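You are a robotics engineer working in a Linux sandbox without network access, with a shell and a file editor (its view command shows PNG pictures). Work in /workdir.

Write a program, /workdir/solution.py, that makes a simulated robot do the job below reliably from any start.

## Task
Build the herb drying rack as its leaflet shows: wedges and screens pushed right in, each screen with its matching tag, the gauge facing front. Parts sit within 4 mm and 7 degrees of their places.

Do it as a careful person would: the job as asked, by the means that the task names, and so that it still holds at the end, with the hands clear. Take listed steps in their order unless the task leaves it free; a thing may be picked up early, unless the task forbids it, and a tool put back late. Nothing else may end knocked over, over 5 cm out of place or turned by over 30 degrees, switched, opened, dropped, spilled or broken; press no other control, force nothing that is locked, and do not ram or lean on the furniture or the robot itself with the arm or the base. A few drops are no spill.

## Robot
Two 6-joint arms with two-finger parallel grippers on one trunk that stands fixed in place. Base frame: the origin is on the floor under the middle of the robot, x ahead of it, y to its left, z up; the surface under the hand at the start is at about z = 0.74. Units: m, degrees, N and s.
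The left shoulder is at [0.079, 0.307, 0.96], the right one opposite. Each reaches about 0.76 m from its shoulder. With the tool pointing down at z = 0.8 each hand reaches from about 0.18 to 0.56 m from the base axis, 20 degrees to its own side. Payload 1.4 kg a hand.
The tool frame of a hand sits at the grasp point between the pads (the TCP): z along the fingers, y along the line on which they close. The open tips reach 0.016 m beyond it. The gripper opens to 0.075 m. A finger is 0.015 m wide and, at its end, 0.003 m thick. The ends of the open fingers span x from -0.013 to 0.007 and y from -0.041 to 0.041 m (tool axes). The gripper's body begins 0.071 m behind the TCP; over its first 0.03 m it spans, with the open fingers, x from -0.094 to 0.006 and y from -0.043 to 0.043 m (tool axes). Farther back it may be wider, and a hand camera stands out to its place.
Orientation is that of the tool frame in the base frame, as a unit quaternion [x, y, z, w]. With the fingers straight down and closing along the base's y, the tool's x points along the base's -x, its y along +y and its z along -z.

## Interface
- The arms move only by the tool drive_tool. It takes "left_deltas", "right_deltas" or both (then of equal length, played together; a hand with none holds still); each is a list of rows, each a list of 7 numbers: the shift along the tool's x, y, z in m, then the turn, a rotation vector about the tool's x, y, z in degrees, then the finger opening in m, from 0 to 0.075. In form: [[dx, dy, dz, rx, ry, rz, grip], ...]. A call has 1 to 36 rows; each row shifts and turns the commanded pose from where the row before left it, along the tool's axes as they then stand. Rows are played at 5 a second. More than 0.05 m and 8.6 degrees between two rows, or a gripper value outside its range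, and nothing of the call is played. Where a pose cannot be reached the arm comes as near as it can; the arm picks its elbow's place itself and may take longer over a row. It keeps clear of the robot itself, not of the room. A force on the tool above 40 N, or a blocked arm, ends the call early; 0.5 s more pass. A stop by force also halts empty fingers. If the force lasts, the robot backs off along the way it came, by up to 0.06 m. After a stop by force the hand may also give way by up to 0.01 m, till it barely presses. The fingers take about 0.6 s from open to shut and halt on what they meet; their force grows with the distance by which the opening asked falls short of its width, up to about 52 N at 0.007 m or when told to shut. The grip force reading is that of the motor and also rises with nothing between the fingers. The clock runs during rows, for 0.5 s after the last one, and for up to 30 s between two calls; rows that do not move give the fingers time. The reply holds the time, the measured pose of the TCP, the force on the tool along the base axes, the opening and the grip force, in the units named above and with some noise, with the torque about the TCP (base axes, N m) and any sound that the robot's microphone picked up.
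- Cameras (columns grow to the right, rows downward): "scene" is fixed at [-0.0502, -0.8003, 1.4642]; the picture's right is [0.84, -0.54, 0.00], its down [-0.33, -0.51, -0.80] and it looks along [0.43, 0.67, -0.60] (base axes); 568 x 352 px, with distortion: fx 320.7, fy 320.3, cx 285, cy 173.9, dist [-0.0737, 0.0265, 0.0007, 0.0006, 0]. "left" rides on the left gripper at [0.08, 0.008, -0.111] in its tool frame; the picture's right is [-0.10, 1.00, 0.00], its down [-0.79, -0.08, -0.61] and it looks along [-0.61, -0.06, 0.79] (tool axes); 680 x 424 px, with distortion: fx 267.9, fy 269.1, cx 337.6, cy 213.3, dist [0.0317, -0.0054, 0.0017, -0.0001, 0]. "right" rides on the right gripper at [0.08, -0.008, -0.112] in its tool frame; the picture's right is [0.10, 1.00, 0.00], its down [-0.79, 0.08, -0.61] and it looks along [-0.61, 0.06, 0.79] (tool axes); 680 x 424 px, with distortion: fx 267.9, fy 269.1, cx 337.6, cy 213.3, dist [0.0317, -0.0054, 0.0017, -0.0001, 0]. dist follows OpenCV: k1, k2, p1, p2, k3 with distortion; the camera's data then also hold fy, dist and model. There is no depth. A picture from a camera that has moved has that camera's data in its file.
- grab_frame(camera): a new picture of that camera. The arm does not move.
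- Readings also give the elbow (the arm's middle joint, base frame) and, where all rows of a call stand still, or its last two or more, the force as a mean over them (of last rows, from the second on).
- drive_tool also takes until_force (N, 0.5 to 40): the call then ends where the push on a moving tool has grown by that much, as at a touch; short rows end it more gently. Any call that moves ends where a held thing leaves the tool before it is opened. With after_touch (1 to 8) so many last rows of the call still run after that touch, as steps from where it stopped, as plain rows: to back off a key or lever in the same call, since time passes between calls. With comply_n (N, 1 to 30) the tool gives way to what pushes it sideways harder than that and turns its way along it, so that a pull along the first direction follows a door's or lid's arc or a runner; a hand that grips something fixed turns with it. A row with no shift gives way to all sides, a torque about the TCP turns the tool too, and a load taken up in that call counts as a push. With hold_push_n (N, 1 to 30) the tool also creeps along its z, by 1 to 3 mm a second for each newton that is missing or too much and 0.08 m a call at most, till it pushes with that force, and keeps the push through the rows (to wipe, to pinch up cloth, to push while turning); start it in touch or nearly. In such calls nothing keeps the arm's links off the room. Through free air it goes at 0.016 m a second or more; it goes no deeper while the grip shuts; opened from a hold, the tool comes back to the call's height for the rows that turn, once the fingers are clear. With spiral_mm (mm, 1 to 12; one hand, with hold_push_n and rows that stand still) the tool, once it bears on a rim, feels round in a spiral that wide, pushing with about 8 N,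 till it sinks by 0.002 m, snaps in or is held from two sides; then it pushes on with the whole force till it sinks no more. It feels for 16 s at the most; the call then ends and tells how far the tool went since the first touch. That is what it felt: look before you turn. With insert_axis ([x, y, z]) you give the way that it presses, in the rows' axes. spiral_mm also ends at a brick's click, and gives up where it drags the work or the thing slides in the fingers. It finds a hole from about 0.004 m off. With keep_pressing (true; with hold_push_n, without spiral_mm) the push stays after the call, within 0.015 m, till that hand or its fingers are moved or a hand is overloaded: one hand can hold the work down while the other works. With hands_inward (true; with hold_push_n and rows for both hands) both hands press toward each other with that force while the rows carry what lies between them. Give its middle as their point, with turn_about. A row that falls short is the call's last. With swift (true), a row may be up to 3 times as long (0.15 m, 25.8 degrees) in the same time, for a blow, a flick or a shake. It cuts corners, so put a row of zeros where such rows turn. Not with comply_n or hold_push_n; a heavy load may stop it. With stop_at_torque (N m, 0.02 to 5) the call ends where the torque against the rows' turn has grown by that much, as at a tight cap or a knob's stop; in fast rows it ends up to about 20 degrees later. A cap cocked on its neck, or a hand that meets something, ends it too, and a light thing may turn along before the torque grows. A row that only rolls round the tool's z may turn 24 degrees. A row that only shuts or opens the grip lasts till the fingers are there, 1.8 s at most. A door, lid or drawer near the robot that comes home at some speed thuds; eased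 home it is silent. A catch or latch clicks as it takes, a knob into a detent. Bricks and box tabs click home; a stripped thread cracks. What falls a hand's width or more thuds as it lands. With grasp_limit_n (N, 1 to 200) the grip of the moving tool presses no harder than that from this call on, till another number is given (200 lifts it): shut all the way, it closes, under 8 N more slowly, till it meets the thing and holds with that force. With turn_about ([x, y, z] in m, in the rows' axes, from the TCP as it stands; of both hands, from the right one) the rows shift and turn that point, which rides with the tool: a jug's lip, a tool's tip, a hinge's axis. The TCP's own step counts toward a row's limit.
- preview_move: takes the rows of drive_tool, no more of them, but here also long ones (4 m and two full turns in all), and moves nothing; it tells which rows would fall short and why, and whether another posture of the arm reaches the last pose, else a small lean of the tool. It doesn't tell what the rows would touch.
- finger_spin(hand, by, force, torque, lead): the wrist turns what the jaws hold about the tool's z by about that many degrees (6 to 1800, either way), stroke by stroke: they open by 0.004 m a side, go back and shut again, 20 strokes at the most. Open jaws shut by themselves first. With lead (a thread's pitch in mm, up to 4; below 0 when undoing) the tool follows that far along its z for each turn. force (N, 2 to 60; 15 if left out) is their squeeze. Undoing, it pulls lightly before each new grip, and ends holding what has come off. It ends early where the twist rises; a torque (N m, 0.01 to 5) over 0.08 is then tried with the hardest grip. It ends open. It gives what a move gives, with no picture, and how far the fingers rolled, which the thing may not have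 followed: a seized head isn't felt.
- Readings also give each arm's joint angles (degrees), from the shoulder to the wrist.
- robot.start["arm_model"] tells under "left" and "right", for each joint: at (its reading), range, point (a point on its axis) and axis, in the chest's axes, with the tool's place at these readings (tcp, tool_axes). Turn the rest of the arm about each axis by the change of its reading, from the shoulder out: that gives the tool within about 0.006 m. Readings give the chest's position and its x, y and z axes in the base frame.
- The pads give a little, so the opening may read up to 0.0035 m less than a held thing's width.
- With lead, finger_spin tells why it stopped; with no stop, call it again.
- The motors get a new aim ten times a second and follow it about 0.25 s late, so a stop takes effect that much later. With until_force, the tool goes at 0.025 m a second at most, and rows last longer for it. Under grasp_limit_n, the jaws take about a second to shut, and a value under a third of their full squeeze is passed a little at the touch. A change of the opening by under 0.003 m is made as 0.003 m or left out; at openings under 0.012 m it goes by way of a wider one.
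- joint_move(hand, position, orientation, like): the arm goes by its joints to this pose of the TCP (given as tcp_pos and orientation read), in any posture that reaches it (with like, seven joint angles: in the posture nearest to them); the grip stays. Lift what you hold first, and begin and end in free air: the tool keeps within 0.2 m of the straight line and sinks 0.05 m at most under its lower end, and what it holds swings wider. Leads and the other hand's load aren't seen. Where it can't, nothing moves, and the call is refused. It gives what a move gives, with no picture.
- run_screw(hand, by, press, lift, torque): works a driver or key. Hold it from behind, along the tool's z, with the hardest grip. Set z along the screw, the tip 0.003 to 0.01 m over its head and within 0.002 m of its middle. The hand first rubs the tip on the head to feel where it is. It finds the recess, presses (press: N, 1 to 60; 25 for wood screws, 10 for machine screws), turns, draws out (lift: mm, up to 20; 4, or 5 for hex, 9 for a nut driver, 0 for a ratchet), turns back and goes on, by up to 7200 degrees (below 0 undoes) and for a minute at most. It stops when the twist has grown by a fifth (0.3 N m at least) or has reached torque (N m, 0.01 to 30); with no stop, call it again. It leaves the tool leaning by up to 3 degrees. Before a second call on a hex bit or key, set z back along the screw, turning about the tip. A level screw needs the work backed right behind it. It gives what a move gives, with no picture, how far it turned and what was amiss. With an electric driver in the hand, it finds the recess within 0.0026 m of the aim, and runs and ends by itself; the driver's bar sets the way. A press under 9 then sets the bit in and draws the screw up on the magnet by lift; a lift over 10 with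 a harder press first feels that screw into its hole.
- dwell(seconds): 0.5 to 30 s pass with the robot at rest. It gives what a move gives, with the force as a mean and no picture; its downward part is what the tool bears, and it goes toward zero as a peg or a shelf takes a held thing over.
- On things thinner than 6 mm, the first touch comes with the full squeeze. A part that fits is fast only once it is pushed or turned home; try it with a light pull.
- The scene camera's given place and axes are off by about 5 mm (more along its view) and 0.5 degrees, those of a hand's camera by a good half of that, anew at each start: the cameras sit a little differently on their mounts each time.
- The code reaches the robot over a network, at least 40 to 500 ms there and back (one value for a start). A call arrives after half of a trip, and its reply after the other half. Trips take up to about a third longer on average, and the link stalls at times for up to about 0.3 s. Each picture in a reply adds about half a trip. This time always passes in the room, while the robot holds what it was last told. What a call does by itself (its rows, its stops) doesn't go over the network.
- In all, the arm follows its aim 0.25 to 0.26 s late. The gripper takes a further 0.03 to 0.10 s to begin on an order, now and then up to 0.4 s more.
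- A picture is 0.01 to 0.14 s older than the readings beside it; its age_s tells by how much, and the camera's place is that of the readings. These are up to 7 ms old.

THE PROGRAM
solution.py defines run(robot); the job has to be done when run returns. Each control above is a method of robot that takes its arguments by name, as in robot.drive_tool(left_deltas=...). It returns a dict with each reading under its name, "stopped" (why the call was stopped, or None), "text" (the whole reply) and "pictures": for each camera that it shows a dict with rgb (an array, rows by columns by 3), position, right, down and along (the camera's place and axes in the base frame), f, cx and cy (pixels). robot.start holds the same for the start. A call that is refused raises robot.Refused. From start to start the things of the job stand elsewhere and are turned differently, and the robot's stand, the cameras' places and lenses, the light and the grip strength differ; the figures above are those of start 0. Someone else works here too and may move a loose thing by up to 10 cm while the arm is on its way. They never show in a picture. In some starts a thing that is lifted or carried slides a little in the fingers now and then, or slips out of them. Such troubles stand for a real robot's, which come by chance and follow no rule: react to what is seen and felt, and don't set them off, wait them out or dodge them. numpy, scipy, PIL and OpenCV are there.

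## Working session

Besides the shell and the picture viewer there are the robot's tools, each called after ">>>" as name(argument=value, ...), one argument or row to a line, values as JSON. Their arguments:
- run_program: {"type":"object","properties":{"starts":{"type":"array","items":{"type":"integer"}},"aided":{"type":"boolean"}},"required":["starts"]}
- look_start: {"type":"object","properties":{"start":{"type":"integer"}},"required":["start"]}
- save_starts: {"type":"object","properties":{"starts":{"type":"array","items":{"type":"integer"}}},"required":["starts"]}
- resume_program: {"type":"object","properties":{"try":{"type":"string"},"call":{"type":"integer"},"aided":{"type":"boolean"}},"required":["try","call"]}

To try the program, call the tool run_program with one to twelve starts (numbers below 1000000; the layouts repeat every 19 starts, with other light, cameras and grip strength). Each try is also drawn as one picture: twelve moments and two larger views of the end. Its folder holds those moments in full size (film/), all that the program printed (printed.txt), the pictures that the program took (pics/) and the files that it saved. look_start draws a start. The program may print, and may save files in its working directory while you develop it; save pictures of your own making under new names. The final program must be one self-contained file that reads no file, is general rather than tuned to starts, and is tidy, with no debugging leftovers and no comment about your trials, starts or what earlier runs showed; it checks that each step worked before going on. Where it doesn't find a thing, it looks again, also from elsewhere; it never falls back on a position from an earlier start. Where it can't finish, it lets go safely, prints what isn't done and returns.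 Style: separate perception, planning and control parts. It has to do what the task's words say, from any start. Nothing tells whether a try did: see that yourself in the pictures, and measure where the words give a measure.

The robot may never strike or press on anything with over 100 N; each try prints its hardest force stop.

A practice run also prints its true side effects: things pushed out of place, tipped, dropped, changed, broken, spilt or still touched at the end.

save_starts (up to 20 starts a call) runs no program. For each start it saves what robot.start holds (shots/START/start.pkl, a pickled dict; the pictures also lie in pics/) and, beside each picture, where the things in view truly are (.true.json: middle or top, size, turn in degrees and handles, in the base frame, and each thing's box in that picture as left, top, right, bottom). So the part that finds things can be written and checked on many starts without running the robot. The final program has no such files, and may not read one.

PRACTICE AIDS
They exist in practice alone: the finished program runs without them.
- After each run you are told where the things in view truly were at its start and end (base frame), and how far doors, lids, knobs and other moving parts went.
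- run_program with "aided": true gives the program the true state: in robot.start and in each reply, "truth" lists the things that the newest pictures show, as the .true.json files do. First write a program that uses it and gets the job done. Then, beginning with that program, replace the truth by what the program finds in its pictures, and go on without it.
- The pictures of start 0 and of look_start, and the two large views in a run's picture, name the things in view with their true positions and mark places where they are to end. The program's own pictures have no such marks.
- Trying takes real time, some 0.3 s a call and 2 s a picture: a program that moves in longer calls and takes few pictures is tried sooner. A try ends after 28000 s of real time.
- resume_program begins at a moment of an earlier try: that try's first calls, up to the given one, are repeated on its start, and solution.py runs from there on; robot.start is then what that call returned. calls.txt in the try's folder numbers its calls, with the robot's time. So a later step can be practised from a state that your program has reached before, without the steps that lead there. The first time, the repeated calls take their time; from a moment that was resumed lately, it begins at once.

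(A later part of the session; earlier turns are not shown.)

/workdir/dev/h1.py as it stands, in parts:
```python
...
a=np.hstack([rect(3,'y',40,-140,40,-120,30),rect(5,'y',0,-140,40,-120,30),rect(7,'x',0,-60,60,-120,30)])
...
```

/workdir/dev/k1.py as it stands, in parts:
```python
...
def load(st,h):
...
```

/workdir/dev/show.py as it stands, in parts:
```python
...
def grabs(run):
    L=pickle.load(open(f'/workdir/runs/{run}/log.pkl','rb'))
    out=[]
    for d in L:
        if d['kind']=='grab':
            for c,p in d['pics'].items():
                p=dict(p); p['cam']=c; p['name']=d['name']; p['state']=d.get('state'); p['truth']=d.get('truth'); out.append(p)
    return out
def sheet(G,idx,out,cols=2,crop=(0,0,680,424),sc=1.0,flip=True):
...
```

View /workdir/start0/pics/000_scene.png

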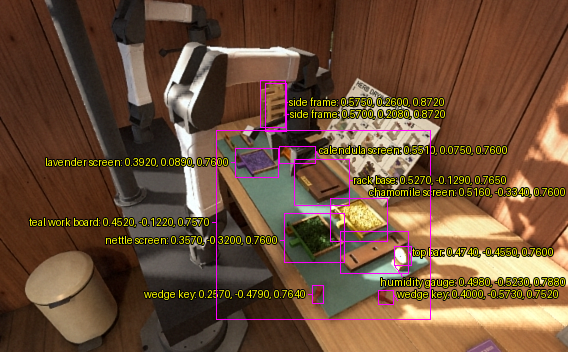

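```bash
cd /workdir; cat dev/k1.py dev/k2.py dev/r1.py dev/show.py dev/survey2.py; cat tab.py; python3 tab.py
```

```text
from mmodel import *
from lib0 import Kin,pose,ik2
from scipy.optimize import least_squares
np.set_printoptions(precision=2,suppress=True,linewidth=200)
def load(st,h):
    dims,poses,cams,G=pickle.load(open(f'/workdir/v/c{st}.pkl','rb'))
    K=Kin(pickle.load(open(f'/workdir/shots/{st}/start.pkl','rb'))['arm_model'][h])
    idx=[i for i,g in enumerate(G) if g['cam']==h]
    X=np.linalg.inv(pose(G[idx[0]]['state'],h))@camT(G[idx[0]])
    Xs=[np.linalg.inv(pose(G[i]['state'],h))@camT(G[i]) for i in idx]
    X=T_of(Rot.from_matrix([x[:3,:3] for x in Xs]).mean().as_matrix(),np.mean([x[:3,3] for x in Xs],0))
    Q=np.array([ik2(h,camT(G[i])@np.linalg.inv(X))[0] for i in idx])
    return K,X,Q,[cams[i] for i in idx],[G[i] for i in idx]
def torque(K,q):
    T,P,A=K.chain(q); g=np.array([0,0,-9.81])
    W=P[5]; com=[(1,1.0,(P[1]+P[2])/2),(2,0.9,(P[2]+P[3])/2),(3,0.45,(P[3]+P[4])/2),(4,0.4,W),(5,0.6,T[:3,:3]@[-0.04,0,-0.09]+T[:3,3])]
    return np.array([sum(m*A[j]@np.cross(c-P[j],g) for l,m,c in com if l>=j) for j in range(6)])
def fit(st,h,mode):
    K,X,Q,C,G=load(st,h); tau=np.array([torque(K,q) for q in Q]); dq=np.sign(np.diff(Q,axis=0,prepend=Q[:1]))
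    def res(x):
        o=[]
        for q,c,t,d in zip(Q,C,tau,dq):
            qq=q+x[:6]
            if 's' in mode: qq=qq+x[12:18]*t
            if 'b' in mode: qq=qq+x[18:24]*np.tanh(t/0.05)
            if 'd' in mode: qq=qq+x[24:30]*d
            if 'g' in mode: qq=qq+x[30:36]*(q-Q.mean(0))/57
            P=K.fk(qq)@X@expT(np.r_[x[6:9]*1e-3,np.radians(x[9:12])])
            if 'w' in mode: P=expT(np.r_[x[36:39]*1e-3,np.radians(x[39:42])])@P
            pt=np.array([0,-0.02,0.14,1])
            o.append(np.r_[((c@pt)-(P@pt))[:3]*1e3,Rot.from_matrix(c[:3,:3]@P[:3,:3].T).as_rotvec(degrees=True)*3])
        return np.r_[np.ravel(o),x*0.05]
    r=least_squares(res,np.zeros(42),loss='soft_l1',f_scale=0.7); R=r.fun[:-42].reshape(-1,6)/[1,1,1,3,3,3]
    print(st,h,mode,'med',1.48*np.median(np.abs(R),0),'p90',np.percentile(np.abs(R),90,axis=0),'\n     off',r.x[:6],'mount',r.x[6:12],*[(k,r.x[i:i+6]) for k,i in(('s',12),('b',18),('d',24),('g',30),('w',36)) if k in mode])
    return R,Q,tau,dq,r.x
if __name__=='__main__':
  for st in (0,2):
    for h in('left','right'):
        for mode in('','s','sb','sbd'): fit(st,h,mode)
from k1 import *
def lin(st,h):
    """linear design: 6-vector errors at a point in front of the camera"""
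    K,X,Q,C,G=load(st,h); A=[];Y=[];dq=np.sign(np.diff(Q,axis=0,prepend=Q[:1]))
    for q,c,d in zip(Q,C,dq):
        T,P,Ax=K.chain(q); Cm=T@X; pt=(Cm@[0,-0.02,0.14,1])[:3]; t=torque(K,q)
        rot=lambda a,p:np.r_[np.cross(a,pt-p)*1e3*np.pi/180,a*3]
        tr=lambda a:np.r_[a,0,0,0]
        J=np.array([rot(Ax[j],P[j]) for j in range(6)]); col={}
        col['off']=J; col['mount']=np.array([tr(a) for a in Cm[:3,:3].T]+[rot(a,Cm[:3,3]) for a in Cm[:3,:3].T])
        col['s']=(J*t[:,None])[1:]; col['b']=(J*np.tanh(t/0.03)[:,None])[3:]; col['d']=J*d[:,None]; col['g']=J*((q-Q.mean(0))/57)[:,None]
        col['e']=np.vstack([J*np.sin(np.radians(q))[:,None],J*np.cos(np.radians(q))[:,None]])
        col['w']=np.array([tr(a) for a in np.eye(3)]+[rot(a,P[0]) for a in np.eye(3)])
        u=lambda v:v/np.linalg.norm(v)
        col['l']=np.array([tr(u(P[2]-P[1])),tr(u(P[3]-P[2])),tr(Ax[1]),tr(np.cross(Ax[3],Ax[4])),tr(u(P[1]*[1,1,0]-P[0]*[1,1,0]))])
        col['t']=np.array([rot(np.cross(Ax[0],Ax[1]),P[1]),rot(u(P[2]-P[1]),P[2]),rot(u(np.cross(Ax[1],P[2]-P[1])),P[2]),rot(u(P[3]-P[2]),P[3]),rot(u(np.cross(Ax[1],P[3]-P[2])),P[3]),rot(np.cross(Ax[3],Ax[4]),P[4]),rot(np.cross(Ax[4],Ax[5]),P[5])])
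        A.append(col); Y.append(np.r_[((c@[0,-0.02,0.14,1])[:3]-pt)*1e3,Rot.from_matrix(c[:3,:3]@Cm[:3,:3].T).as_rotvec(degrees=True)*3])
    return A,np.array(Y),Q,G
def solve(A,Y,keys,pr=False):
    M=np.array([np.vstack([a[k] for k in keys]).T for a in A]); w=np.ones(len(Y))
    for it in range(8):
        Mw=(M*w[:,None,None]).reshape(-1,M.shape[2]); H=Mw.T@Mw+0.02*np.eye(M.shape[2]); x=np.linalg.solve(H,Mw.T@(Y*w[:,None]).ravel()); R=Y-M@x
        w=1/np.sqrt(1+(R**2).sum(1)/1.5)
    Hi=np.linalg.inv(H); L=np.array([np.linalg.solve(np.eye(6)-wi**2*m@Hi@m.T,r) for m,r,wi in zip(M,R,w)])
    if pr:
        i=0
        for k in keys: n=len(A[0][k]); print('     ',k,x[i:i+n]); i+=n
    return L/[1,1,1,3,3,3]
if __name__=='__main__':
    D={(st,h):lin(st,h) for st in(0,2,6,12) for h in('left','right')}
    for ex in ('','s','w','sw','swb','swd','swg','swe','swl','swt','swbd','swbdg','swbdl','swbdt','swbde'):
        L=np.vstack([solve(A,Y,['off','mount']+list(ex)) for A,Y,_,_ in D.values()])
        print('%-7s'%ex,'LOO sd',1.48*np.median(np.abs(L),0),'p90',np.percentile(np.abs(L),90,axis=0))
    for k,(A,Y,_,_) in D.items(): print(k); solve(A,Y,['off','mount','s','w','b','d'],True)
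from lib0 import *
np.set_printoptions(precision=0,suppress=True,linewidth=220)
BO=[(0.452,-0.122,-5),(0.406,-0.108,0),(0.435,-0.058,5),(0.495,-0.036,0),(0.472,0.011,-2),(0.509,-0.094,-2),(0.437,-0.032,0),(0.428,-0.138,-1),(0.481,-0.069,-5),(0.481,-0.048,-6),(0.405,0.048,2),(0.452,-0.074,3),(0.381,-0.126,-5),(0.473,-0.136,-4),(0.445,0.069,1),(0.402,-0.023,0),(0.399,-0.049,6),(0.484,-0.04,-7),(0.414,0,-6),(0.52,-0.14,-7),(0.52,0.07,7),(0.52,-0.14,7),(0.37,0.07,7),(0.37,-0.14,-7)]
TB=np.array([T_of(Rz(np.radians(a)),[x,y,0.752]) for x,y,a in BO])
def show(name,h,Ts):
    m=np.min([ik2(h,TB@T)[1] for T in Ts],0); print('%-28s'%name,h[0],' '.join('%3d'%min(x,99) if x>0 else '  .' for x in m))
if __name__=='__main__':
  print(' '*30,' '.join('%3d'%i for i in range(len(BO))))
  for th in(30,40,50,60,75):
    show('frame pick %d'%th,'left',[tool([0.048,0.365,z],0,th) for z in(0.19,0.23)])
    show('frame R place %d'%th,'left',[tool([0.033,-0.072,z],0,th) for z in(0.19,0.23)])
  for th in(35,45,55):
    for h in('left','right'):
        show('screen place %d'%th,h,[tool([x,0,z],0,th) for z in(0.056,0.175) for x in(-0.11,0.0)])
  for th in(25,35,45,55):
    show('tag pick %d'%th,'left',[tool([x,y,z],0,th) for z in(0.03,0.06) for x in(-0.12,-0.05) for y in(0.334,0.396)])
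    show('tag place %d'%th,'left',[tool([0.005,0.044,z],0,th) for z in(0.075,0.21)])
    show('screen pick %d'%th,'left',[tool([x,0.205,z],0,th) for z in(0.012,0.06) for x in(-0.135,0.025)])
    show('screen pick %d'%th,'right',[tool([x,-0.205,z],0,th) for z in(0.012,0.06) for x in(-0.135,0.025)])
  for th in(35,45,55,65):
    show('wedge %d'%th,'right',[tool([0.07,y,0.245],0,th) for y in(-0.05,0.05)])
    show('gauge %d'%th,'right',[tool([0.07,0,z],0,th) for z in(0.25,0.28)])
  print('bar across width: best margin over hands, tilt, flip, offset')
  for tmax in(20,35,45,60):
    best=np.full(len(BO),-99.)
    for h in('left','right'):
      for yaw in(90,-90):
        for th in np.arange(-tmax,tmax+1,5):
          for y in(-0.05,-0.025,0,0.025,0.05):
            best=np.maximum(best,np.min([ik2(h,TB@tool([0.075,y,z],yaw,th))[1] for z in(0.215,0.255)],0))
    print('%-30s'%tmax,' '.join('%3d'%min(x,99) if x>0 else '  .' for x in best))
  for h in('left','right'):
    for roll in(90,-90):
      for yaw in(-30,0,30):
        show('bar flat yaw %d roll %d'%(yaw,roll),h,[tool([0.06,0,z],yaw,90,roll) for z in(0.212,0.255)])
import pickle,cv2,sys,numpy as np
def grabs(run):
    L=pickle.load(open(f'/workdir/runs/{run}/log.pkl','rb'))
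    out=[]
    for d in L:
        if d['kind']=='grab':
            for c,p in d['pics'].items():
                p=dict(p); p['cam']=c; p['name']=d['name']; p['state']=d.get('state'); p['truth']=d.get('truth'); out.append(p)
    return out
def sheet(G,idx,out,cols=2,crop=(0,0,680,424),sc=1.0,flip=True):
    ims=[]
    for i in idx:
        im=G[i]['rgb'][crop[1]:crop[3],crop[0]:crop[2],::-1]
        if flip: im=im[::-1,::-1]
        im=cv2.resize(im,None,fx=sc,fy=sc,interpolation=cv2.INTER_CUBIC)
        cv2.putText(im,str(i),(5,20),0,0.7,(0,255,255),2); ims.append(im)
    while len(ims)%cols: ims.append(ims[0]*0)
    cv2.imwrite(out,np.vstack([np.hstack(ims[i:i+cols]) for i in range(0,len(ims),cols)]))
def look(p,yaw,pitch,gap=0.05,xoff=0.035,roll=0):
    T=tool([0,0,0],yaw,pitch,roll)
    T[:3,3]=np.array(p)-T[:3,:3]@np.array([xoff,0,gap])
    return T
def run(robot):
    e=Ex(robot); rng=np.random.default_rng(1)
    K={h:Kin(robot.start['arm_model'][h]) for h in('left','right')}
    tr=robot.start['truth']
    fr=[t for t in tr if t['name']=='side frame' and t['yaw']<0][0]
    a=np.radians(fr['yaw']+90); Rb=Rz(a); Tb=T_of(Rb,np.array(fr['centre'])*[1,1,0]+[0,0,0.752]-Rb@[0.089,0.391,0])
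    W=lambda p:Tb[:3,:3]@np.array(p)+Tb[:3,3]
    obst=[(T_of(Rb,W([0,0,0])),np.array([0.4,0.8,0.026])),(T_of(Rb,W([0.089,0.365,0.12])),np.array([0.055,0.042,0.12])),(T_of(Rb,W([0.08,-0.41,0.035])),np.array([0.05,0.07,0.035])),
          (T_of(Rb@Ry(np.radians(35)),W([0.31,0,0.12])),np.array([0.01,0.23,0.17])),(T_of(np.eye(3),[0,0,0.85]),np.array([0.13,0.42,0.08])),(T_of(Rb,W([0,0.75,0])),np.array([1,0.15,1])),(T_of(Rb,W([-0.08,0.365,0.02])),np.array([0.05,0.05,0.02]))]
    def jpath(h,T):
        q0,_=ik2(h,e.cmd[h]); q1,m=ik2(h,T)
        if m<4: return None
        n=2
        while True:
            P=[K[h].fk(q0+(q1-q0)*t) for t in np.linspace(0,1,n)]
            if all(np.linalg.norm(A[:3,3]-B[:3,3])<0.04 and Rot.from_matrix(A[:3,:3].T@B[:3,:3]).magnitude()<0.13 for A,B in zip(P,P[1:])): break
            n+=1
        return P if all(clear(A,obst) for A in P[1:]) else None
    def follow(h,P,g=0.075):
        rows=[]
        for A in P[1:]:
            rows+=e.rows(h,A,0.049,8.5,g); e.cmd[h]=A
        rows+=[[0,0,0,0,0,0,g]]*2; e.grip[h]=g
        for i in range(0,len(rows),36):
            rep=robot.drive_tool(**{h+'_deltas':rows[i:i+36]}); e.rec('move',rep,hand=h)
            if rep['stopped']: print(rep['stopped']); e.cmd[h]=pose(rep,h); return
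    def view(h,T,name):
        P=jpath(h,T)
        if P is None: return False
        follow(h,P); e.grab(h,name); return True
    def rand(h,spots,n):
        for p,name,pr in spots:
            k=0
            for _ in range(400):
                T=look(W(p),rng.uniform(-100,100),rng.uniform(*pr),rng.uniform(0.04,0.1),rng.uniform(0.0,0.04),rng.uniform(-30,30))
                if view(h,T,name): k+=1
                if k==n: break
            print(name,k)
    print(view('left',tool([0.3,0.35,1.02],0,20),'home'),view('right',tool([0.3,-0.35,1.02],0,20),'home'))
    rand('right',[((0.04,0,0.03),'base',(0,60)),((-0.08,-0.2,0.02),'screen',(-10,40)),((0.03,-0.38,0.03),'bar',(-10,50)),((-0.1,-0.38,0.03),'wedge',(-20,40)),((0,-0.1,0.15),'high',(10,60))],4)
    view('right',tool([0.3,-0.35,1.02],0,20),'home')
    rand('left',[((0.04,0,0.03),'base',(0,60)),((-0.08,0.2,0.02),'screen',(-10,40)),((-0.08,0.365,0.03),'tags',(-10,50)),((0.05,0.35,0.07),'frames',(30,80)),((0.05,0.35,0.14),'frames',(30,90)),((0.08,0.35,0.21),'frames',(30,90))],4)
    view('left',tool([0.3,0.35,1.02],0,20),'home')
    if HANDS:
        follow('right',jpath('right',tool([0.33,-0.12,0.93],0,0)))
        e.grab('scene','hand')
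        obst[:]=obst[:2]
        for T in (tool([0.36,0.07,1.05],-75,70),tool([0.33,0.07,1.0],-70,65)):
            print(view('left',T,'hand'))
        e.go('right',e.cmd['right'],grip=0.0,still=4); e.grab('left','handshut'); e.grab('right','shut')
        follow('right',jpath('right',tool([0.35,-0.14,0.93],-80,0)),0.0); e.grab('left','handshut')
        e.go('right',e.cmd['right'],grip=0.075,still=4); e.grab('left','hand')
        e.go('right',e.cmd['right'],grip=0.03,still=4); e.grab('left','hand30'); e.grab('right','30')
        follow('right',jpath('right',tool([0.35,-0.20,0.93],100,0)),0.03); e.grab('left','hand30')
        e.go('left',e.cmd['left'],grip=0.0,still=4); e.grab('left','shut')
    e.save()
import json,pickle,numpy as np
nom={}
for i in range(19):
    T={}
    for c in ['scene','left','right']:
        for t in json.load(open(f'shots/{i}/pics/000_{c}.true.json'))['things']:
            T[(t['name'],tuple(t['centre']))]=t
    bs=[t for t in T.values() if t['name']=='teal work board']
    if bs: b=bs[0]
    else:
        b=dict([t for t in T.values() if t['name']=='side frame' and t['yaw']<0][0]); a=np.radians(b['yaw']+90)
        b['centre']=list(np.round(np.array(b['centre'])-0.089*np.array([np.cos(a),np.sin(a),0])-0.391*np.array([-np.sin(a),np.cos(a),0]),3))
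    d=pickle.load(open(f'shots/{i}/start.pkl','rb'))
    a=np.radians(b['yaw']+90); R=np.array([[np.cos(a),np.sin(a)],[-np.sin(a),np.cos(a)]])
    print('==',i,bool(bs),'board',[float(x) for x in b['centre']],b['yaw'],'L',d['left_tcp_pos'],'R',d['right_tcp_pos'],len(T))
    for t in sorted(T.values(),key=lambda t:t['name']):
        if t['name'] in('teal work board','plantain salve tin','wrapped soap'): continue
        p=R@(np.array(t['centre'][:2])-b['centre'][:2])
        yaw=(t['yaw']-b['yaw']+180)%360-180
        key=(t['name'],abs(yaw)>90 and t['name']=='side frame')
        if i==0: nom[key]=(p,yaw)
        if t['name']=='wedge key' or key not in nom or np.linalg.norm(nom[key][0]-p)>0.005 or abs(nom[key][1]-yaw)>1:
            print('   %-18s'%t['name'],np.round(p,3),t['centre'],'yaw',yaw,'tilt',t['tilt'],t['foot_top_z'])
== 0 True board [0.452, -0.122, 0.757] -95.0 L [0.2974, 0.401, 0.9899] R [0.3073, -0.2471, 0.9927] 16
   wedge key          [-0.012 -0.454] [0.4, -0.573, 0.752] yaw -148.0 tilt 0 [0.74, 0.764]
   wedge key          [-0.163 -0.373] [0.257, -0.479, 0.764] yaw 122.0 tilt 0 [0.752, 0.776]
== 1 True board [0.406, -0.108, 0.757] -90.0 L [0.2681, 0.0551, 0.993] R [0.3344, -0.2096, 0.9925] 16
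   top bar            [-0.008 -0.42 ] [0.398, -0.528, 0.76] yaw -153.0 tilt 0 [0.752, 0.768]
   wedge key          [-0.189 -0.346] [0.217, -0.454, 0.747] yaw 58.0 tilt 90 [0.74, 0.754]
   wedge key          [-0.127 -0.425] [0.279, -0.533, 0.764] yaw 157.0 tilt 0 [0.752, 0.776]
== 2 True board [0.435, -0.058, 0.757] -85.0 L [0.2589, 0.0895, 0.9924] R [0.2857, -0.1725, 0.9927] 16
   wedge key          [-0.167 -0.316] [0.296, -0.387, 0.764] yaw 136.0 tilt 0 [0.752, 0.776]
   wedge key          [-0.068 -0.401] [0.402, -0.463, 0.764] yaw 91.0 tilt 0 [0.752, 0.776]
== 3 True board [0.495, -0.036, 0.757] -90.0 L [0.2529, 0.1047, 1.0195] R [0.2711, -0.4488, 1.0274] 16
   nettle screen      [-0.076 -0.148] [0.419, -0.184, 0.76] yaw 89.0 tilt 0 [0.752, 0.768]
   wedge key          [-0.021 -0.031] [0.474, -0.067, 0.764] yaw 171.0 tilt 0 [0.752, 0.776]
   wedge key          [-0.021 -0.416] [0.474, -0.452, 0.764] yaw 121.0 tilt 0 [0.752, 0.776]
== 4 False board [0.472, 0.011, 0.872] -92.0 L [0.2362, 0.4913, 1.0283] R [0.2829, -0.431, 0.9899] 16
   humidity gauge     [ 0.081 -0.308] [0.542, -0.3, 0.783] yaw 78.0 tilt 0 [0.752, 0.814]
   lavender screen    [-0.095  0.198] [0.384, 0.212, 0.76] yaw -27.0 tilt 0 [0.752, 0.768]
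   top bar            [-0.099 -0.411] [0.359, -0.396, 0.76] yaw -80.0 tilt 0 [0.752, 0.768]
   wedge key          [-0.132 -0.05 ] [0.338, -0.034, 0.764] yaw 156.0 tilt 0 [0.752, 0.776]
   wedge key          [ 0.122 -0.459] [0.578, -0.452, 0.747] yaw 100.0 tilt 90 [0.74, 0.754]
== 5 False board [0.509, -0.094, 0.872] -92.0 L [0.2871, 0.425, 0.9926] R [0.2294, -0.4947, 0.9919] 14
   humidity gauge     [ 0.076 -0.395] [0.571, -0.491, 0.788] yaw 0.0 tilt 0 [0.757, 0.819]
   wedge key          [-0.16 -0.35] [0.337, -0.438, 0.764] yaw -120.0 tilt 0 [0.752, 0.776]
   wedge key          [-0.111 -0.466] [0.382, -0.556, 0.747] yaw -103.0 tilt 90 [0.74, 0.754]
== 6 True board [0.437, -0.032, 0.757] -90.0 L [0.2412, 0.1271, 1.0335] R [0.2629, -0.0733, 0.9925] 16
   wedge key          [-0.155 -0.019] [0.282, -0.051, 0.764] yaw -87.0 tilt 0 [0.752, 0.776]
   wedge key          [-0.074 -0.427] [0.363, -0.459, 0.764] yaw 85.0 tilt 0 [0.752, 0.776]
== 7 True board [0.428, -0.138, 0.757] -91.0 L [0.2718, 0.0368, 0.9942] R [0.3288, -0.2177, 0.9924] 16
   humidity gauge     [-0.086 -0.445] [0.334, -0.581, 0.758] yaw 78.0 tilt 63 [0.724, 0.791]
   nettle screen      [-0.089 -0.206] [0.335, -0.342, 0.76] yaw -74.0 tilt 0 [0.752, 0.768]
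   wedge key          [-0.095 -0.075] [0.332, -0.211, 0.764] yaw 109.0 tilt 0 [0.752, 0.776]
   wedge key          [ 0.12  -0.391] [0.541, -0.531, 0.764] yaw -62.0 tilt 0 [0.752, 0.776]
== 8 False board [0.481, -0.069, 0.872] -95.0 L [0.2828, 0.432, 0.9906] R [0.2358, -0.4894, 0.9942] 15
   humidity gauge     [ 0.084 -0.439] [0.526, -0.514, 0.771] yaw -6.0 tilt 0 [0.74, 0.802]
   top bar            [ 0.046 -0.329] [0.498, -0.401, 0.76] yaw 90.0 tilt 0 [0.752, 0.768]
   wedge key          [-0.144 -0.391] [0.303, -0.446, 0.764] yaw -135.0 tilt 0 [0.752, 0.776]
   wedge key          [ 0.184 -0.358] [0.633, -0.442, 0.747] yaw 5.0 tilt 90 [0.74, 0.754]
== 9 True board [0.481, -0.048, 0.757] -96.0 L [0.2764, 0.4413, 0.9908] R [0.2897, -0.1658, 0.9925] 16
   humidity gauge     [ 0.075 -0.42 ] [0.512, -0.474, 0.783] yaw -16.0 tilt 0 [0.752, 0.814]
   wedge key          [-0.068 -0.39 ] [0.373, -0.429, 0.764] yaw -76.0 tilt 0 [0.752, 0.776]
   wedge key          [-0.118 -0.443] [0.317, -0.476, 0.759] yaw -170.0 tilt 26 [0.74, 0.778]
== 10 False board [0.405, 0.048, 0.872] -88.0 L [0.2429, 0.4834, 0.9911] R [0.2765, -0.4403, 1.0153] 16
   chamomile screen   [ 0.099 -0.194] [0.511, -0.142, 0.76] yaw 179.0 tilt 0 [0.752, 0.768]
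   wedge key          [-0.123 -0.427] [0.297, -0.383, 0.764] yaw -109.0 tilt 0 [0.752, 0.776]
   wedge key          [ 0.114 -0.392] [0.533, -0.34, 0.764] yaw -8.0 tilt 0 [0.752, 0.776]
== 11 True board [0.452, -0.074, 0.757] -87.0 L [0.3041, 0.1352, 0.9927] R [0.2485, -0.1096, 1.0243] 16
   calendula screen   [0.099 0.218] [0.539, 0.149, 0.76] yaw 13.0 tilt 0 [0.752, 0.768]
   humidity gauge     [ 0.086 -0.427] [0.56, -0.496, 0.783] yaw 25.0 tilt 0 [0.752, 0.814]
   wedge key          [-0.103 -0.007] [0.349, -0.086, 0.764] yaw -129.0 tilt 0 [0.752, 0.776]
   wedge key          [ 0.008 -0.443] [0.483, -0.516, 0.747] yaw -89.0 tilt 90 [0.74, 0.754]
== 12 True board [0.381, -0.126, 0.757] -95.0 L [0.2728, -0.0019, 0.9935] R [0.3006, -0.2552, 1.0135] 16
   wedge key          [-0.154 -0.342] [0.198, -0.453, 0.764] yaw 176.0 tilt 0 [0.752, 0.776]
   wedge key          [-0.115 -0.434] [0.229, -0.548, 0.764] yaw 179.0 tilt 0 [0.752, 0.776]
== 13 True board [0.473, -0.136, 0.757] -94.0 L [0.2706, 0.0397, 0.9932] R [0.3018, -0.2546, 0.9926] 16
   top bar            [-0.035 -0.396] [0.41, -0.529, 0.76] yaw -9.0 tilt 0 [0.752, 0.768]
   wedge key          [-0.137 -0.314] [0.314, -0.44, 0.764] yaw -6.0 tilt 0 [0.752, 0.776]
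   wedge key          [ 0.071 -0.318] [0.522, -0.458, 0.764] yaw 19.0 tilt 0 [0.752, 0.776]
== 14 True board [0.445, 0.069, 0.757] -89.0 L [0.2856, 0.173, 0.9925] R [0.2872, -0.4267, 0.9907] 16
   top bar            [-0.045 -0.424] [0.407, -0.356, 0.76] yaw -174.0 tilt 0 [0.752, 0.768]
   wedge key          [ 0.071 -0.319] [0.522, -0.249, 0.764] yaw -174.0 tilt 0 [0.752, 0.776]
   wedge key          [ 0.031 -0.419] [0.483, -0.349, 0.764] yaw -63.0 tilt 0 [0.752, 0.776]
== 15 True board [0.402, -0.023, 0.757] -90.0 L [0.298, 0.1482, 1.0257] R [0.2958, -0.1556, 0.9925] 15
   top bar            [-0.045 -0.433] [0.357, -0.456, 0.76] yaw 8.0 tilt 7 [0.74, 0.779]
   wedge key          [-0.138 -0.404] [0.264, -0.427, 0.764] yaw -99.0 tilt 0 [0.752, 0.776]
== 16 True board [0.399, -0.049, 0.757] -84.0 L [0.2674, 0.0566, 0.9931] R [0.2752, -0.1888, 1.0287] 16
   chamomile screen   [ 0.088 -0.196] [0.507, -0.235, 0.76] yaw 85.0 tilt 0 [0.752, 0.768]
   nettle screen      [-0.089 -0.21 ] [0.332, -0.267, 0.76] yaw -95.0 tilt 0 [0.752, 0.768]
   wedge key          [ 0.012 -0.408] [0.454, -0.453, 0.764] yaw 132.0 tilt 0 [0.752, 0.776]
   wedge key          [-0.035 -0.387] [0.405, -0.438, 0.764] yaw -150.0 tilt 0 [0.752, 0.776]
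== 17 True board [0.484, -0.04, 0.757] -97.0 L [0.275, 0.4435, 0.9917] R [0.3331, -0.2105, 0.9924] 16
   calendula screen   [0.098 0.214] [0.607, 0.161, 0.76] yaw 85.0 tilt 0 [0.752, 0.768]
   humidity gauge     [ 0.089 -0.426] [0.52, -0.474, 0.783] yaw -50.0 tilt 0 [0.752, 0.814]
   lavender screen    [-0.098  0.173] [0.408, 0.144, 0.76] yaw -71.0 tilt 0 [0.752, 0.768]
   wedge key          [ 0.016 -0.398] [0.451, -0.437, 0.764] yaw 31.0 tilt 0 [0.752, 0.776]
   wedge key          [ 0.158 -0.4  ] [0.592, -0.456, 0.764] yaw -64.0 tilt 0 [0.752, 0.776]
== 18 True board [0.414, 0.0, 0.757] -96.0 L [0.3, 0.1457, 0.9927] R [0.2676, -0.0513, 0.9925] 16
   wedge key          [-0.117 -0.075] [0.29, -0.062, 0.764] yaw 152.0 tilt 0 [0.752, 0.776]
   wedge key          [-0.128 -0.367] [0.248, -0.352, 0.764] yaw -142.0 tilt 0 [0.752, 0.776]
```

```bash
cd /workdir; ls runs/003_start0 runs/003_start0/pics runs/004_start0/pics | head -150; ls shots/0 shots/0/pics; cat shots/0/pics/*scene*.true.json | head -120
```

```text
runs/003_start0:
calls.txt
film
film.png
log.pkl
pics
printed.txt
solution.py

runs/003_start0/pics:
000_left.json
000_left.png
000_right.json
000_right.png
000_scene.json
000_scene.png
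004_right.json
004_right.png
006_right.json
006_right.png
010_right.json
010_right.png
013_right.json
013_right.png
015_right.json
015_right.png
018_right.json
018_right.png
022_right.json
022_right.png
024_right.json
024_right.png
027_right.json
027_right.png
029_right.json
029_right.png
032_right.json
032_right.png
036_right.json
036_right.png
038_right.json
038_right.png
041_right.json
041_right.png
045_right.json
045_right.png
047_right.json
047_right.png
050_right.json
050_right.png
052_right.json
052_right.png
056_left.json
056_left.png
059_left.json
059_left.png
061_left.json
061_left.png
064_left.json
064_left.png
068_left.json
068_left.png
070_left.json
070_left.png
072_left.json
072_left.png
075_left.json
075_left.png
077_left.json
077_left.png

runs/004_start0/pics:
000_left.json
000_left.png
000_right.json
000_right.png
000_scene.json
000_scene.png
002_left.json
002_left.png
004_right.json
004_right.png
007_right.json
007_right.png
009_right.json
009_right.png
012_right.json
012_right.png
014_right.json
014_right.png
017_right.json
017_right.png
019_right.json
019_right.png
021_right.json
021_right.png
024_right.json
024_right.png
027_right.json
027_right.png
029_right.json
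029_right.png
032_right.json
032_right.png
034_right.json
034_right.png
036_right.json
036_right.png
039_right.json
039_right.png
042_right.json
042_right.png
045_right.json
045_right.png
047_right.json
047_right.png
050_right.json
050_right.png
052_right.json
052_right.png
055_right.json
055_right.png
057_right.json
057_right.png
060_left.json
060_left.png
062_left.json
062_left.png
065_left.json
065_left.png
067_left.json
067_left.png
070_left.json
070_left.png
072_left.json
072_left.png
075_left.json
075_left.png
077_left.json
077_left.png
080_left.json
080_left.png
082_left.json
082_left.png
084_left.json
084_left.png
087_left.json
087_left.png
089_left.json
089_left.png
shots/0:
pics
start.pkl

shots/0/pics:
000_left.json
000_left.png
000_left.true.json
000_right.json
000_right.png
000_right.true.json
000_scene.json
000_scene.png
000_scene.true.json
{"time_s": 0.0, "things": [{"name": "side frame", "centre": [0.575, 0.26, 0.872], "size": [0.022, 0.1, 0.231], "yaw": -95.0, "tilt": 0, "foot_top_z": [0.756, 0.987], "box": [260, 80, 285, 127]}, {"name": "side frame", "centre": [0.57, 0.208, 0.872], "size": [0.022, 0.1, 0.231], "yaw": 85.0, "tilt": 0, "foot_top_z": [0.756, 0.987], "box": [265, 83, 286, 131]}, {"name": "top bar", "centre": [0.474, -0.455, 0.76], "size": [0.196, 0.048, 0.016], "yaw": -5.0, "tilt": 0, "foot_top_z": [0.752, 0.768], "box": [340, 231, 408, 273]}, {"name": "wedge key", "centre": [0.4, -0.573, 0.752], "size": [0.037, 0.014, 0.024], "yaw": 117.0, "tilt": 0, "foot_top_z": [0.74, 0.764], "box": [378, 290, 393, 304]}, {"name": "wedge key", "centre": [0.257, -0.479, 0.764], "size": [0.037, 0.014, 0.024], "yaw": 27.0, "tilt": 0, "foot_top_z": [0.752, 0.776], "box": [312, 285, 323, 303]}, {"name": "humidity gauge", "centre": [0.498, -0.523, 0.788], "size":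 [0.044, 0.014, 0.062], "yaw": -95.0, "tilt": 0, "foot_top_z": [0.757, 0.819], "box": [394, 246, 411, 265]}, {"name": "nettle screen", "centre": [0.357, -0.32, 0.76], "size": [0.152, 0.136, 0.016], "yaw": -95.0, "tilt": 0, "foot_top_z": [0.752, 0.768], "handles": [[0.302, -0.315, 0.76]], "box": [284, 213, 344, 262]}, {"name": "nettle tag", "centre": [0.366, 0.22, 0.771], "size": [0.036, 0.004, 0.028], "yaw": -95.0, "tilt": 0, "foot_top_z": [0.757, 0.785]}, {"name": "calendula screen", "centre": [0.551, 0.075, 0.76], "size": [0.152, 0.136, 0.016], "yaw": -95.0, "tilt": 0, "foot_top_z": [0.752, 0.768], "handles": [[0.497, 0.08, 0.76]], "box": [279, 146, 315, 163]}, {"name": "calendula tag", "centre": [0.371, 0.282, 0.771], "size": [0.036, 0.004, 0.028], "yaw": -95.0, "tilt": 0, "foot_top_z": [0.757, 0.785]}, {"name": "lavender screen", "centre": [0.392, 0.089, 0.76], "size": [0.152, 0.136, 0.016], "yaw": -95.0, "tilt": 0, "foot_top_z": [0.752, 0.768], "handles": [[0.337, 0.093, 0.76]], "box": [235, 148, 278, 177]}, {"name": "lavender tag", "centre": [0.435, 0.214, 0.771], "size": [0.036, 0.004, 0.028], "yaw": -95.0, "tilt": 0, "foot_top_z": [0.757, 0.785]}, {"name": "chamomile screen", "centre": [0.516, -0.334, 0.76], "size": [0.152, 0.136, 0.016], "yaw": -95.0, "tilt": 0, "foot_top_z": [0.752, 0.768], "handles": [[0.462, -0.329, 0.76]], "box": [330, 198, 387, 241]}, {"name": "chamomile tag", "centre": [0.441, 0.276, 0.771], "size": [0.036, 0.004, 0.028], "yaw": -95.0, "tilt": 0, "foot_top_z": [0.757, 0.785]}, {"name": "teal work board", "centre": [0.452, -0.122, 0.757], "size": [0.86, 0.33, 0.034], "yaw": -95.0, "tilt": 0, "foot_top_z": [0.74, 0.774], "box": [216, 130, 430, 319]}, {"name": "rack base", "centre": [0.527, -0.129, 0.765], "size": [0.192, 0.122, 0.026], "yaw":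 -95.0, "tilt": 0, "foot_top_z": [0.752, 0.778], "box": [294, 159, 349, 205]}]}
```

```bash
cd /workdir/dev; python3 -c "
from show import *
G=grabs('004_start0')
print([(i,g['name'],g['cam']) for i,g in enumerate(G)])
sheet(G,[0,2,5,8,10,13,26,29,33,37],'../v/a.png',cols=2,sc=1.2)
"; grep -rl leaflet ../runs/*/printed.txt; ls ../runs/002_start0/pics
```

```text
[(0, 'home', 'left'), (1, 'home', 'right'), (2, 'base', 'right'), (3, 'base', 'right'), (4, 'base', 'right'), (5, 'base', 'right'), (6, 'screen', 'right'), (7, 'screen', 'right'), (8, 'screen', 'right'), (9, 'screen', 'right'), (10, 'bar', 'right'), (11, 'bar', 'right'), (12, 'bar', 'right'), (13, 'bar', 'right'), (14, 'wedge', 'right'), (15, 'wedge', 'right'), (16, 'wedge', 'right'), (17, 'wedge', 'right'), (18, 'high', 'right'), (19, 'high', 'right'), (20, 'high', 'right'), (21, 'high', 'right'), (22, 'home', 'right'), (23, 'base', 'left'), (24, 'base', 'left'), (25, 'base', 'left'), (26, 'base', 'left'), (27, 'screen', 'left'), (28, 'screen', 'left'), (29, 'screen', 'left'), (30, 'screen', 'left'), (31, 'tags', 'left'), (32, 'tags', 'left'), (33, 'tags', 'left'), (34, 'tags', 'left'), (35, 'frames', 'left'), (36, 'frames', 'left'), (37, 'frames', 'left'), (38, 'frames', 'left'), (39, 'frames', 'left'), (40, 'frames', 'left'), (41, 'frames', 'left'), (42, 'frames', 'left'), (43, 'frames', 'left'), (44, 'frames', 'left'), (45, 'frames', 'left'), (46, 'frames', 'left'), (47, 'hand', 'scene'), (48, 'handshut', 'left'), (49, 'shut', 'right'), (50, 'handshut', 'left'), (51, 'hand', 'left'), (52, 'hand30', 'left'), (53, '30', 'right'), (54, 'hand30', 'left'), (55, 'shut', 'left')]
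000_left.json
000_left.png
000_right.json
000_right.png
000_scene.json
000_scene.png
003_right.json
003_right.png
006_right.json
006_right.png
007_scene.json
007_scene.png
```

View /workdir/v/a.png

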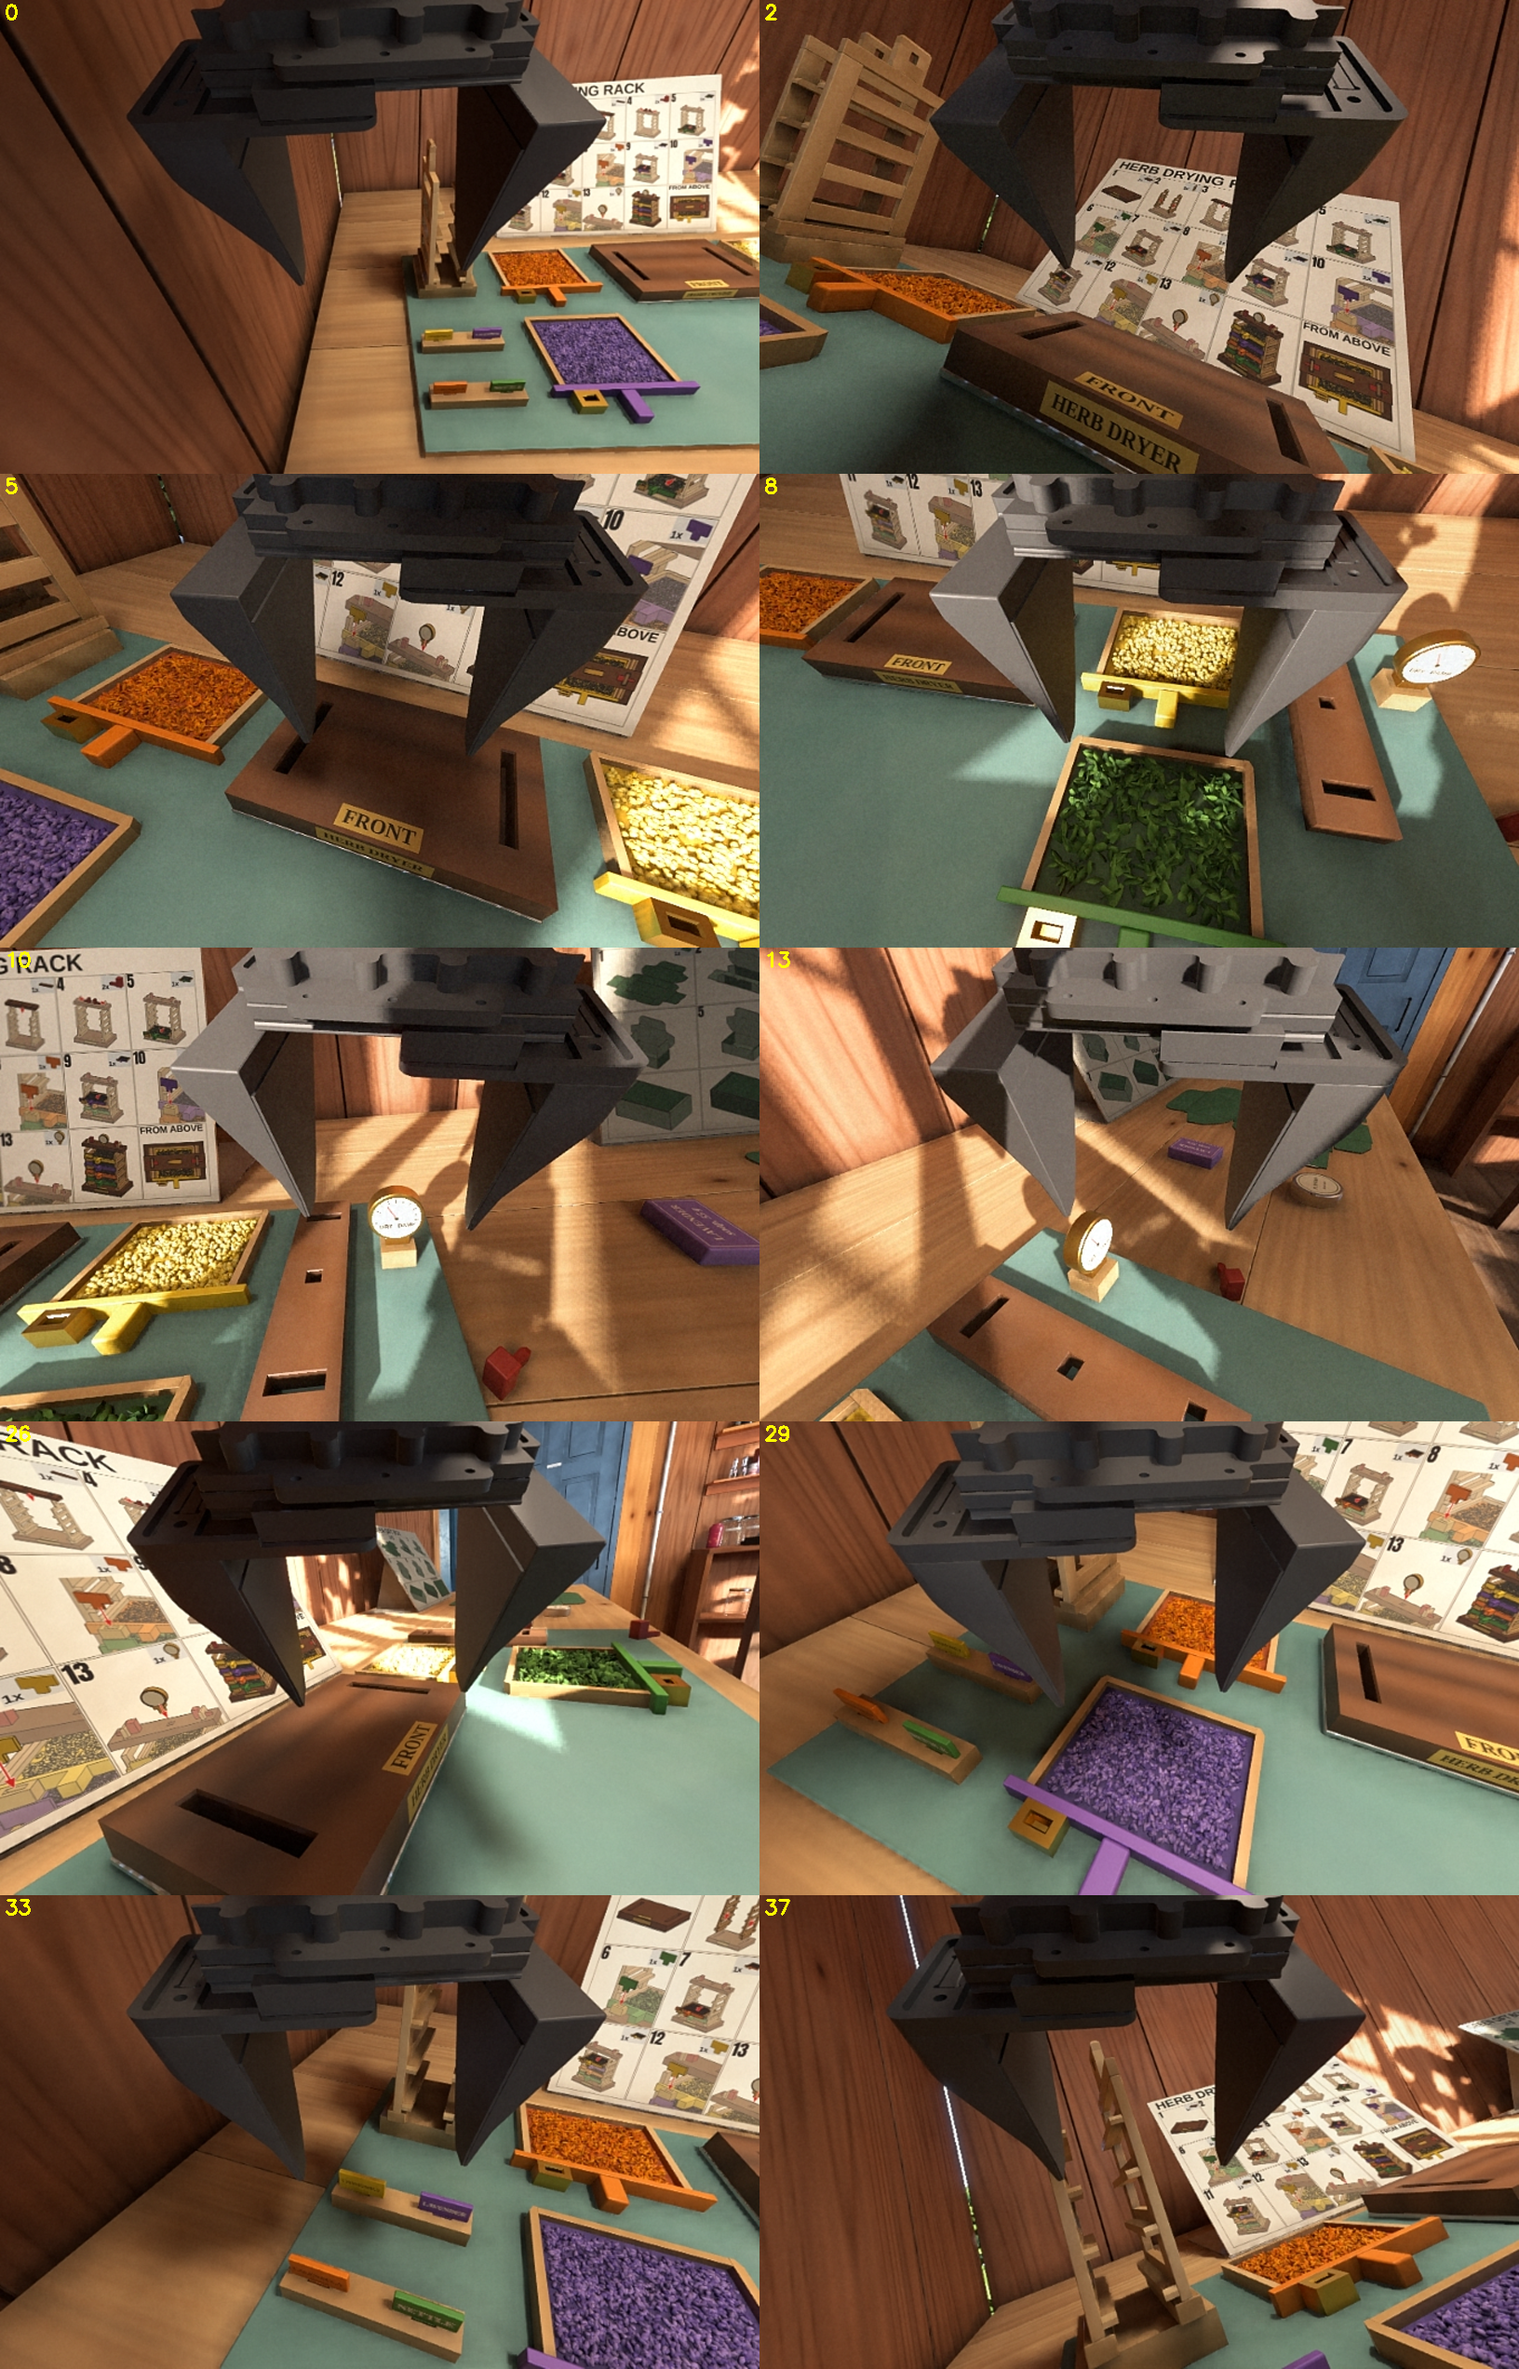

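```bash
cd /workdir/dev; cat h1.py; python3 -c "
from show import *
import pickle
G=grabs('005_start0')
print([(i,g['name'],g['cam']) for i,g in enumerate(G) if i>44])
for g in G: g['rgb']=(255*(g['rgb']/255.)**0.6).astype(np.uint8)
sheet(G,[i for i,g in enumerate(G) if g['name'] in('hand','handshut','hand30') and g['cam']!='scene'][:6],'../v/a.png',cols=2,sc=1.15)
for s in range(19):
    d=pickle.load(open(f'../shots/{s}/start.pkl','rb')); print(s,d['chest position'],d['chest axes'][0],end=';')
print(d.keys()); print(d['arm_model']['right']); print({k:v for k,v in d['pictures']['left'].items() if k!='rgb'})
"
```

```text
from k1 import *
def calibrated(st,h):
    R,Q,tau,dq,x=fit(st,h,'sbw'); K,X,*_=load(st,h)
    def f(T):
        q=ik2(h,T)[0]; t=torque(K,q)
        P=expT(np.r_[x[36:39]*1e-3,np.radians(x[39:42])])@K.fk(q+x[:6]+x[12:18]*t+x[18:24]*np.tanh(t/0.05))
        return P,P@X@expT(np.r_[x[6:9]*1e-3,np.radians(x[9:12])])
    return f
FL,FR=calibrated(0,'left'),calibrated(0,'right')
G=grabs('005_start0')
def rect(i,ax,off,h0,h1,v0,v1,sc=4,own=False):
    g=G[i]; T=FR(pose(g['state'],'right'))[0]; C=FL(pose(g['state'],'left'))[1]
    u,v=np.meshgrid(np.arange(h0,h1,1/sc),np.arange(v0,v1,1/sc))
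    P=np.stack([u,u*0+off,v] if ax=='y' else [u*0+off,u,v],-1)*1e-3@T[:3,:3].T+T[:3,3]
    uv=proj(g,C,P)[0].astype(np.float32); im=cv2.remap(g['rgb'][:,:,::-1].copy(),uv[...,0],uv[...,1],cv2.INTER_CUBIC); im=(255*(im/255.)**0.55).astype(np.uint8)
    for a in range(-200,200,20):
        if h0<=a<h1: cv2.line(im,(int((a-h0)*sc),0),(int((a-h0)*sc),9999),(255,255,0) if a==0 else (0,160,0),1); cv2.putText(im,str(a),(int((a-h0)*sc),12),0,0.4,(0,0,255))
    for a in range(-300,200,20):
        if v0<=a<v1: cv2.line(im,(0,int((a-v0)*sc)),(9999,int((a-v0)*sc)),(255,255,0) if a==0 else (0,160,0),1); cv2.putText(im,str(a),(0,int((a-v0)*sc)),0,0.4,(0,0,255))
    print(i,(np.linalg.inv(T)@C)[:3,3]*1e3)
    return im
a=np.hstack([rect(3,'y',40,-140,40,-120,30),rect(5,'y',0,-140,40,-120,30),rect(7,'x',0,-60,60,-120,30)])
b=np.hstack([rect(3,'y',0,-160,120,-280,20,3),rect(8,'x',0,-100,100,-280,20,3)])
b=np.pad(b,((0,0),(0,a.shape[1]-b.shape[1]),(0,0)))
cv2.imwrite('/workdir/v/a.png',np.vstack([a,b]))
[]
0 [-0.0, 0.0, 0.96] [1.0, -0.0002, 0.0];1 [-0.0, -0.0001, 0.9601] [1.0, 0.0, 0.0];2 [0.0001, 0.0, 0.96] [1.0, -0.0001, 0.0];3 [-0.0, 0.0001, 0.9601] [1.0, -0.0003, 0.0];4 [-0.0, 0.0002, 0.9601] [1.0, 0.0002, 0.0];5 [-0.0, 0.0, 0.9601] [1.0, -0.0003, 0.0];6 [-0.0, -0.0, 0.9601] [1.0, 0.0, 0.0];7 [-0.0001, 0.0001, 0.9601] [1.0, 0.0, 0.0];8 [0.0001, 0.0001, 0.9599] [1.0, -0.0003, 0.0];9 [0.0001, 0.0, 0.9599] [1.0, 0.0005, 0.0];10 [-0.0001, -0.0, 0.9601] [1.0, 0.0, 0.0];11 [0.0001, 0.0001, 0.9598] [1.0, -0.0004, 0.0];12 [-0.0001, 0.0, 0.9599] [1.0, -0.0004, 0.0];13 [0.0001, 0.0003, 0.96] [1.0, -0.0002, 0.0];14 [-0.0, -0.0001, 0.96] [1.0, 0.0, 0.0];15 [-0.0001, 0.0002, 0.9601] [1.0, 0.0002, 0.0];16 [0.0001, 0.0, 0.96] [1.0, 0.0, 0.0];17 [0.0001, 0.0001, 0.9599] [1.0, 0.0, 0.0];18 [-0.0001,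 -0.0, 0.9599] [1.0, -0.0002, 0.0];dict_keys(['stopped', 'text', 'time', 'left_tcp_pos', 'left_orientation', 'left_force', 'left_moment', 'left_grip_width', 'left_finger_force', 'left_joint angles', 'left_elbow', 'right_tcp_pos', 'right_orientation', 'right_force', 'right_moment', 'right_grip_width', 'right_finger_force', 'right_joint angles', 'right_elbow', 'chest position', 'chest axes', 'pictures', 'arm_model'])
{'at': [44.51, 17.95, 0.0, 80.89, 80.89, 89.65, 44.43], 'range': [[-148.0, 173.0], [-88.0, 118.0], [0.0, 0.0], [2.0, 175.0], [-88.0, 88.0], [2.0, 178.0], [-118.0, 118.0]], 'point': [[0.06, -0.3, -0.0409], [0.0742, -0.286, 0.0], [0.0742, -0.286, 0.0], [0.1323, -0.2289, 0.2512], [0.3115, -0.0527, 0.2728], [0.3399, -0.0248, 0.199], [0.3117, -0.0522, 0.1635]], 'axis': [[0.0, 0.0, 1.0], [-0.7011, 0.7131, 0.0], [0.0, 0.0, 0.0], [-0.7011, 0.7131, 0.0], [-0.7011, 0.7131, 0.0], [-0.7131, -0.7011, -0.0047], [-0.0009, 0.0076, -1.0]], 'slides': [False, False, False, False, False, False, False], 'tcp': [0.2676, -0.0513, 0.0325], 'tool_axes': [[-1.0, -0.0014, 0.0009], [-0.0014, 1.0, 0.0076], [-0.0009, 0.0076, -1.0]]}
{'position': array([0.2197, 0.1547, 1.1029]), 'right': array([0.0998, 0.995 , 0.0018]), 'down': array([ 0.7883, -0.0801,  0.6101]), 'along': array([ 0.6072, -0.0595, -0.7923]), 'f': 267.9, 'cx': 337.6, 'cy': 213.3, 'fy': 269.1, 'dist': array([ 0.0317, -0.0054,  0.0017, -0.0001,  0.    ]), 'model': 'radial', 'age_s': 0.033}
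```

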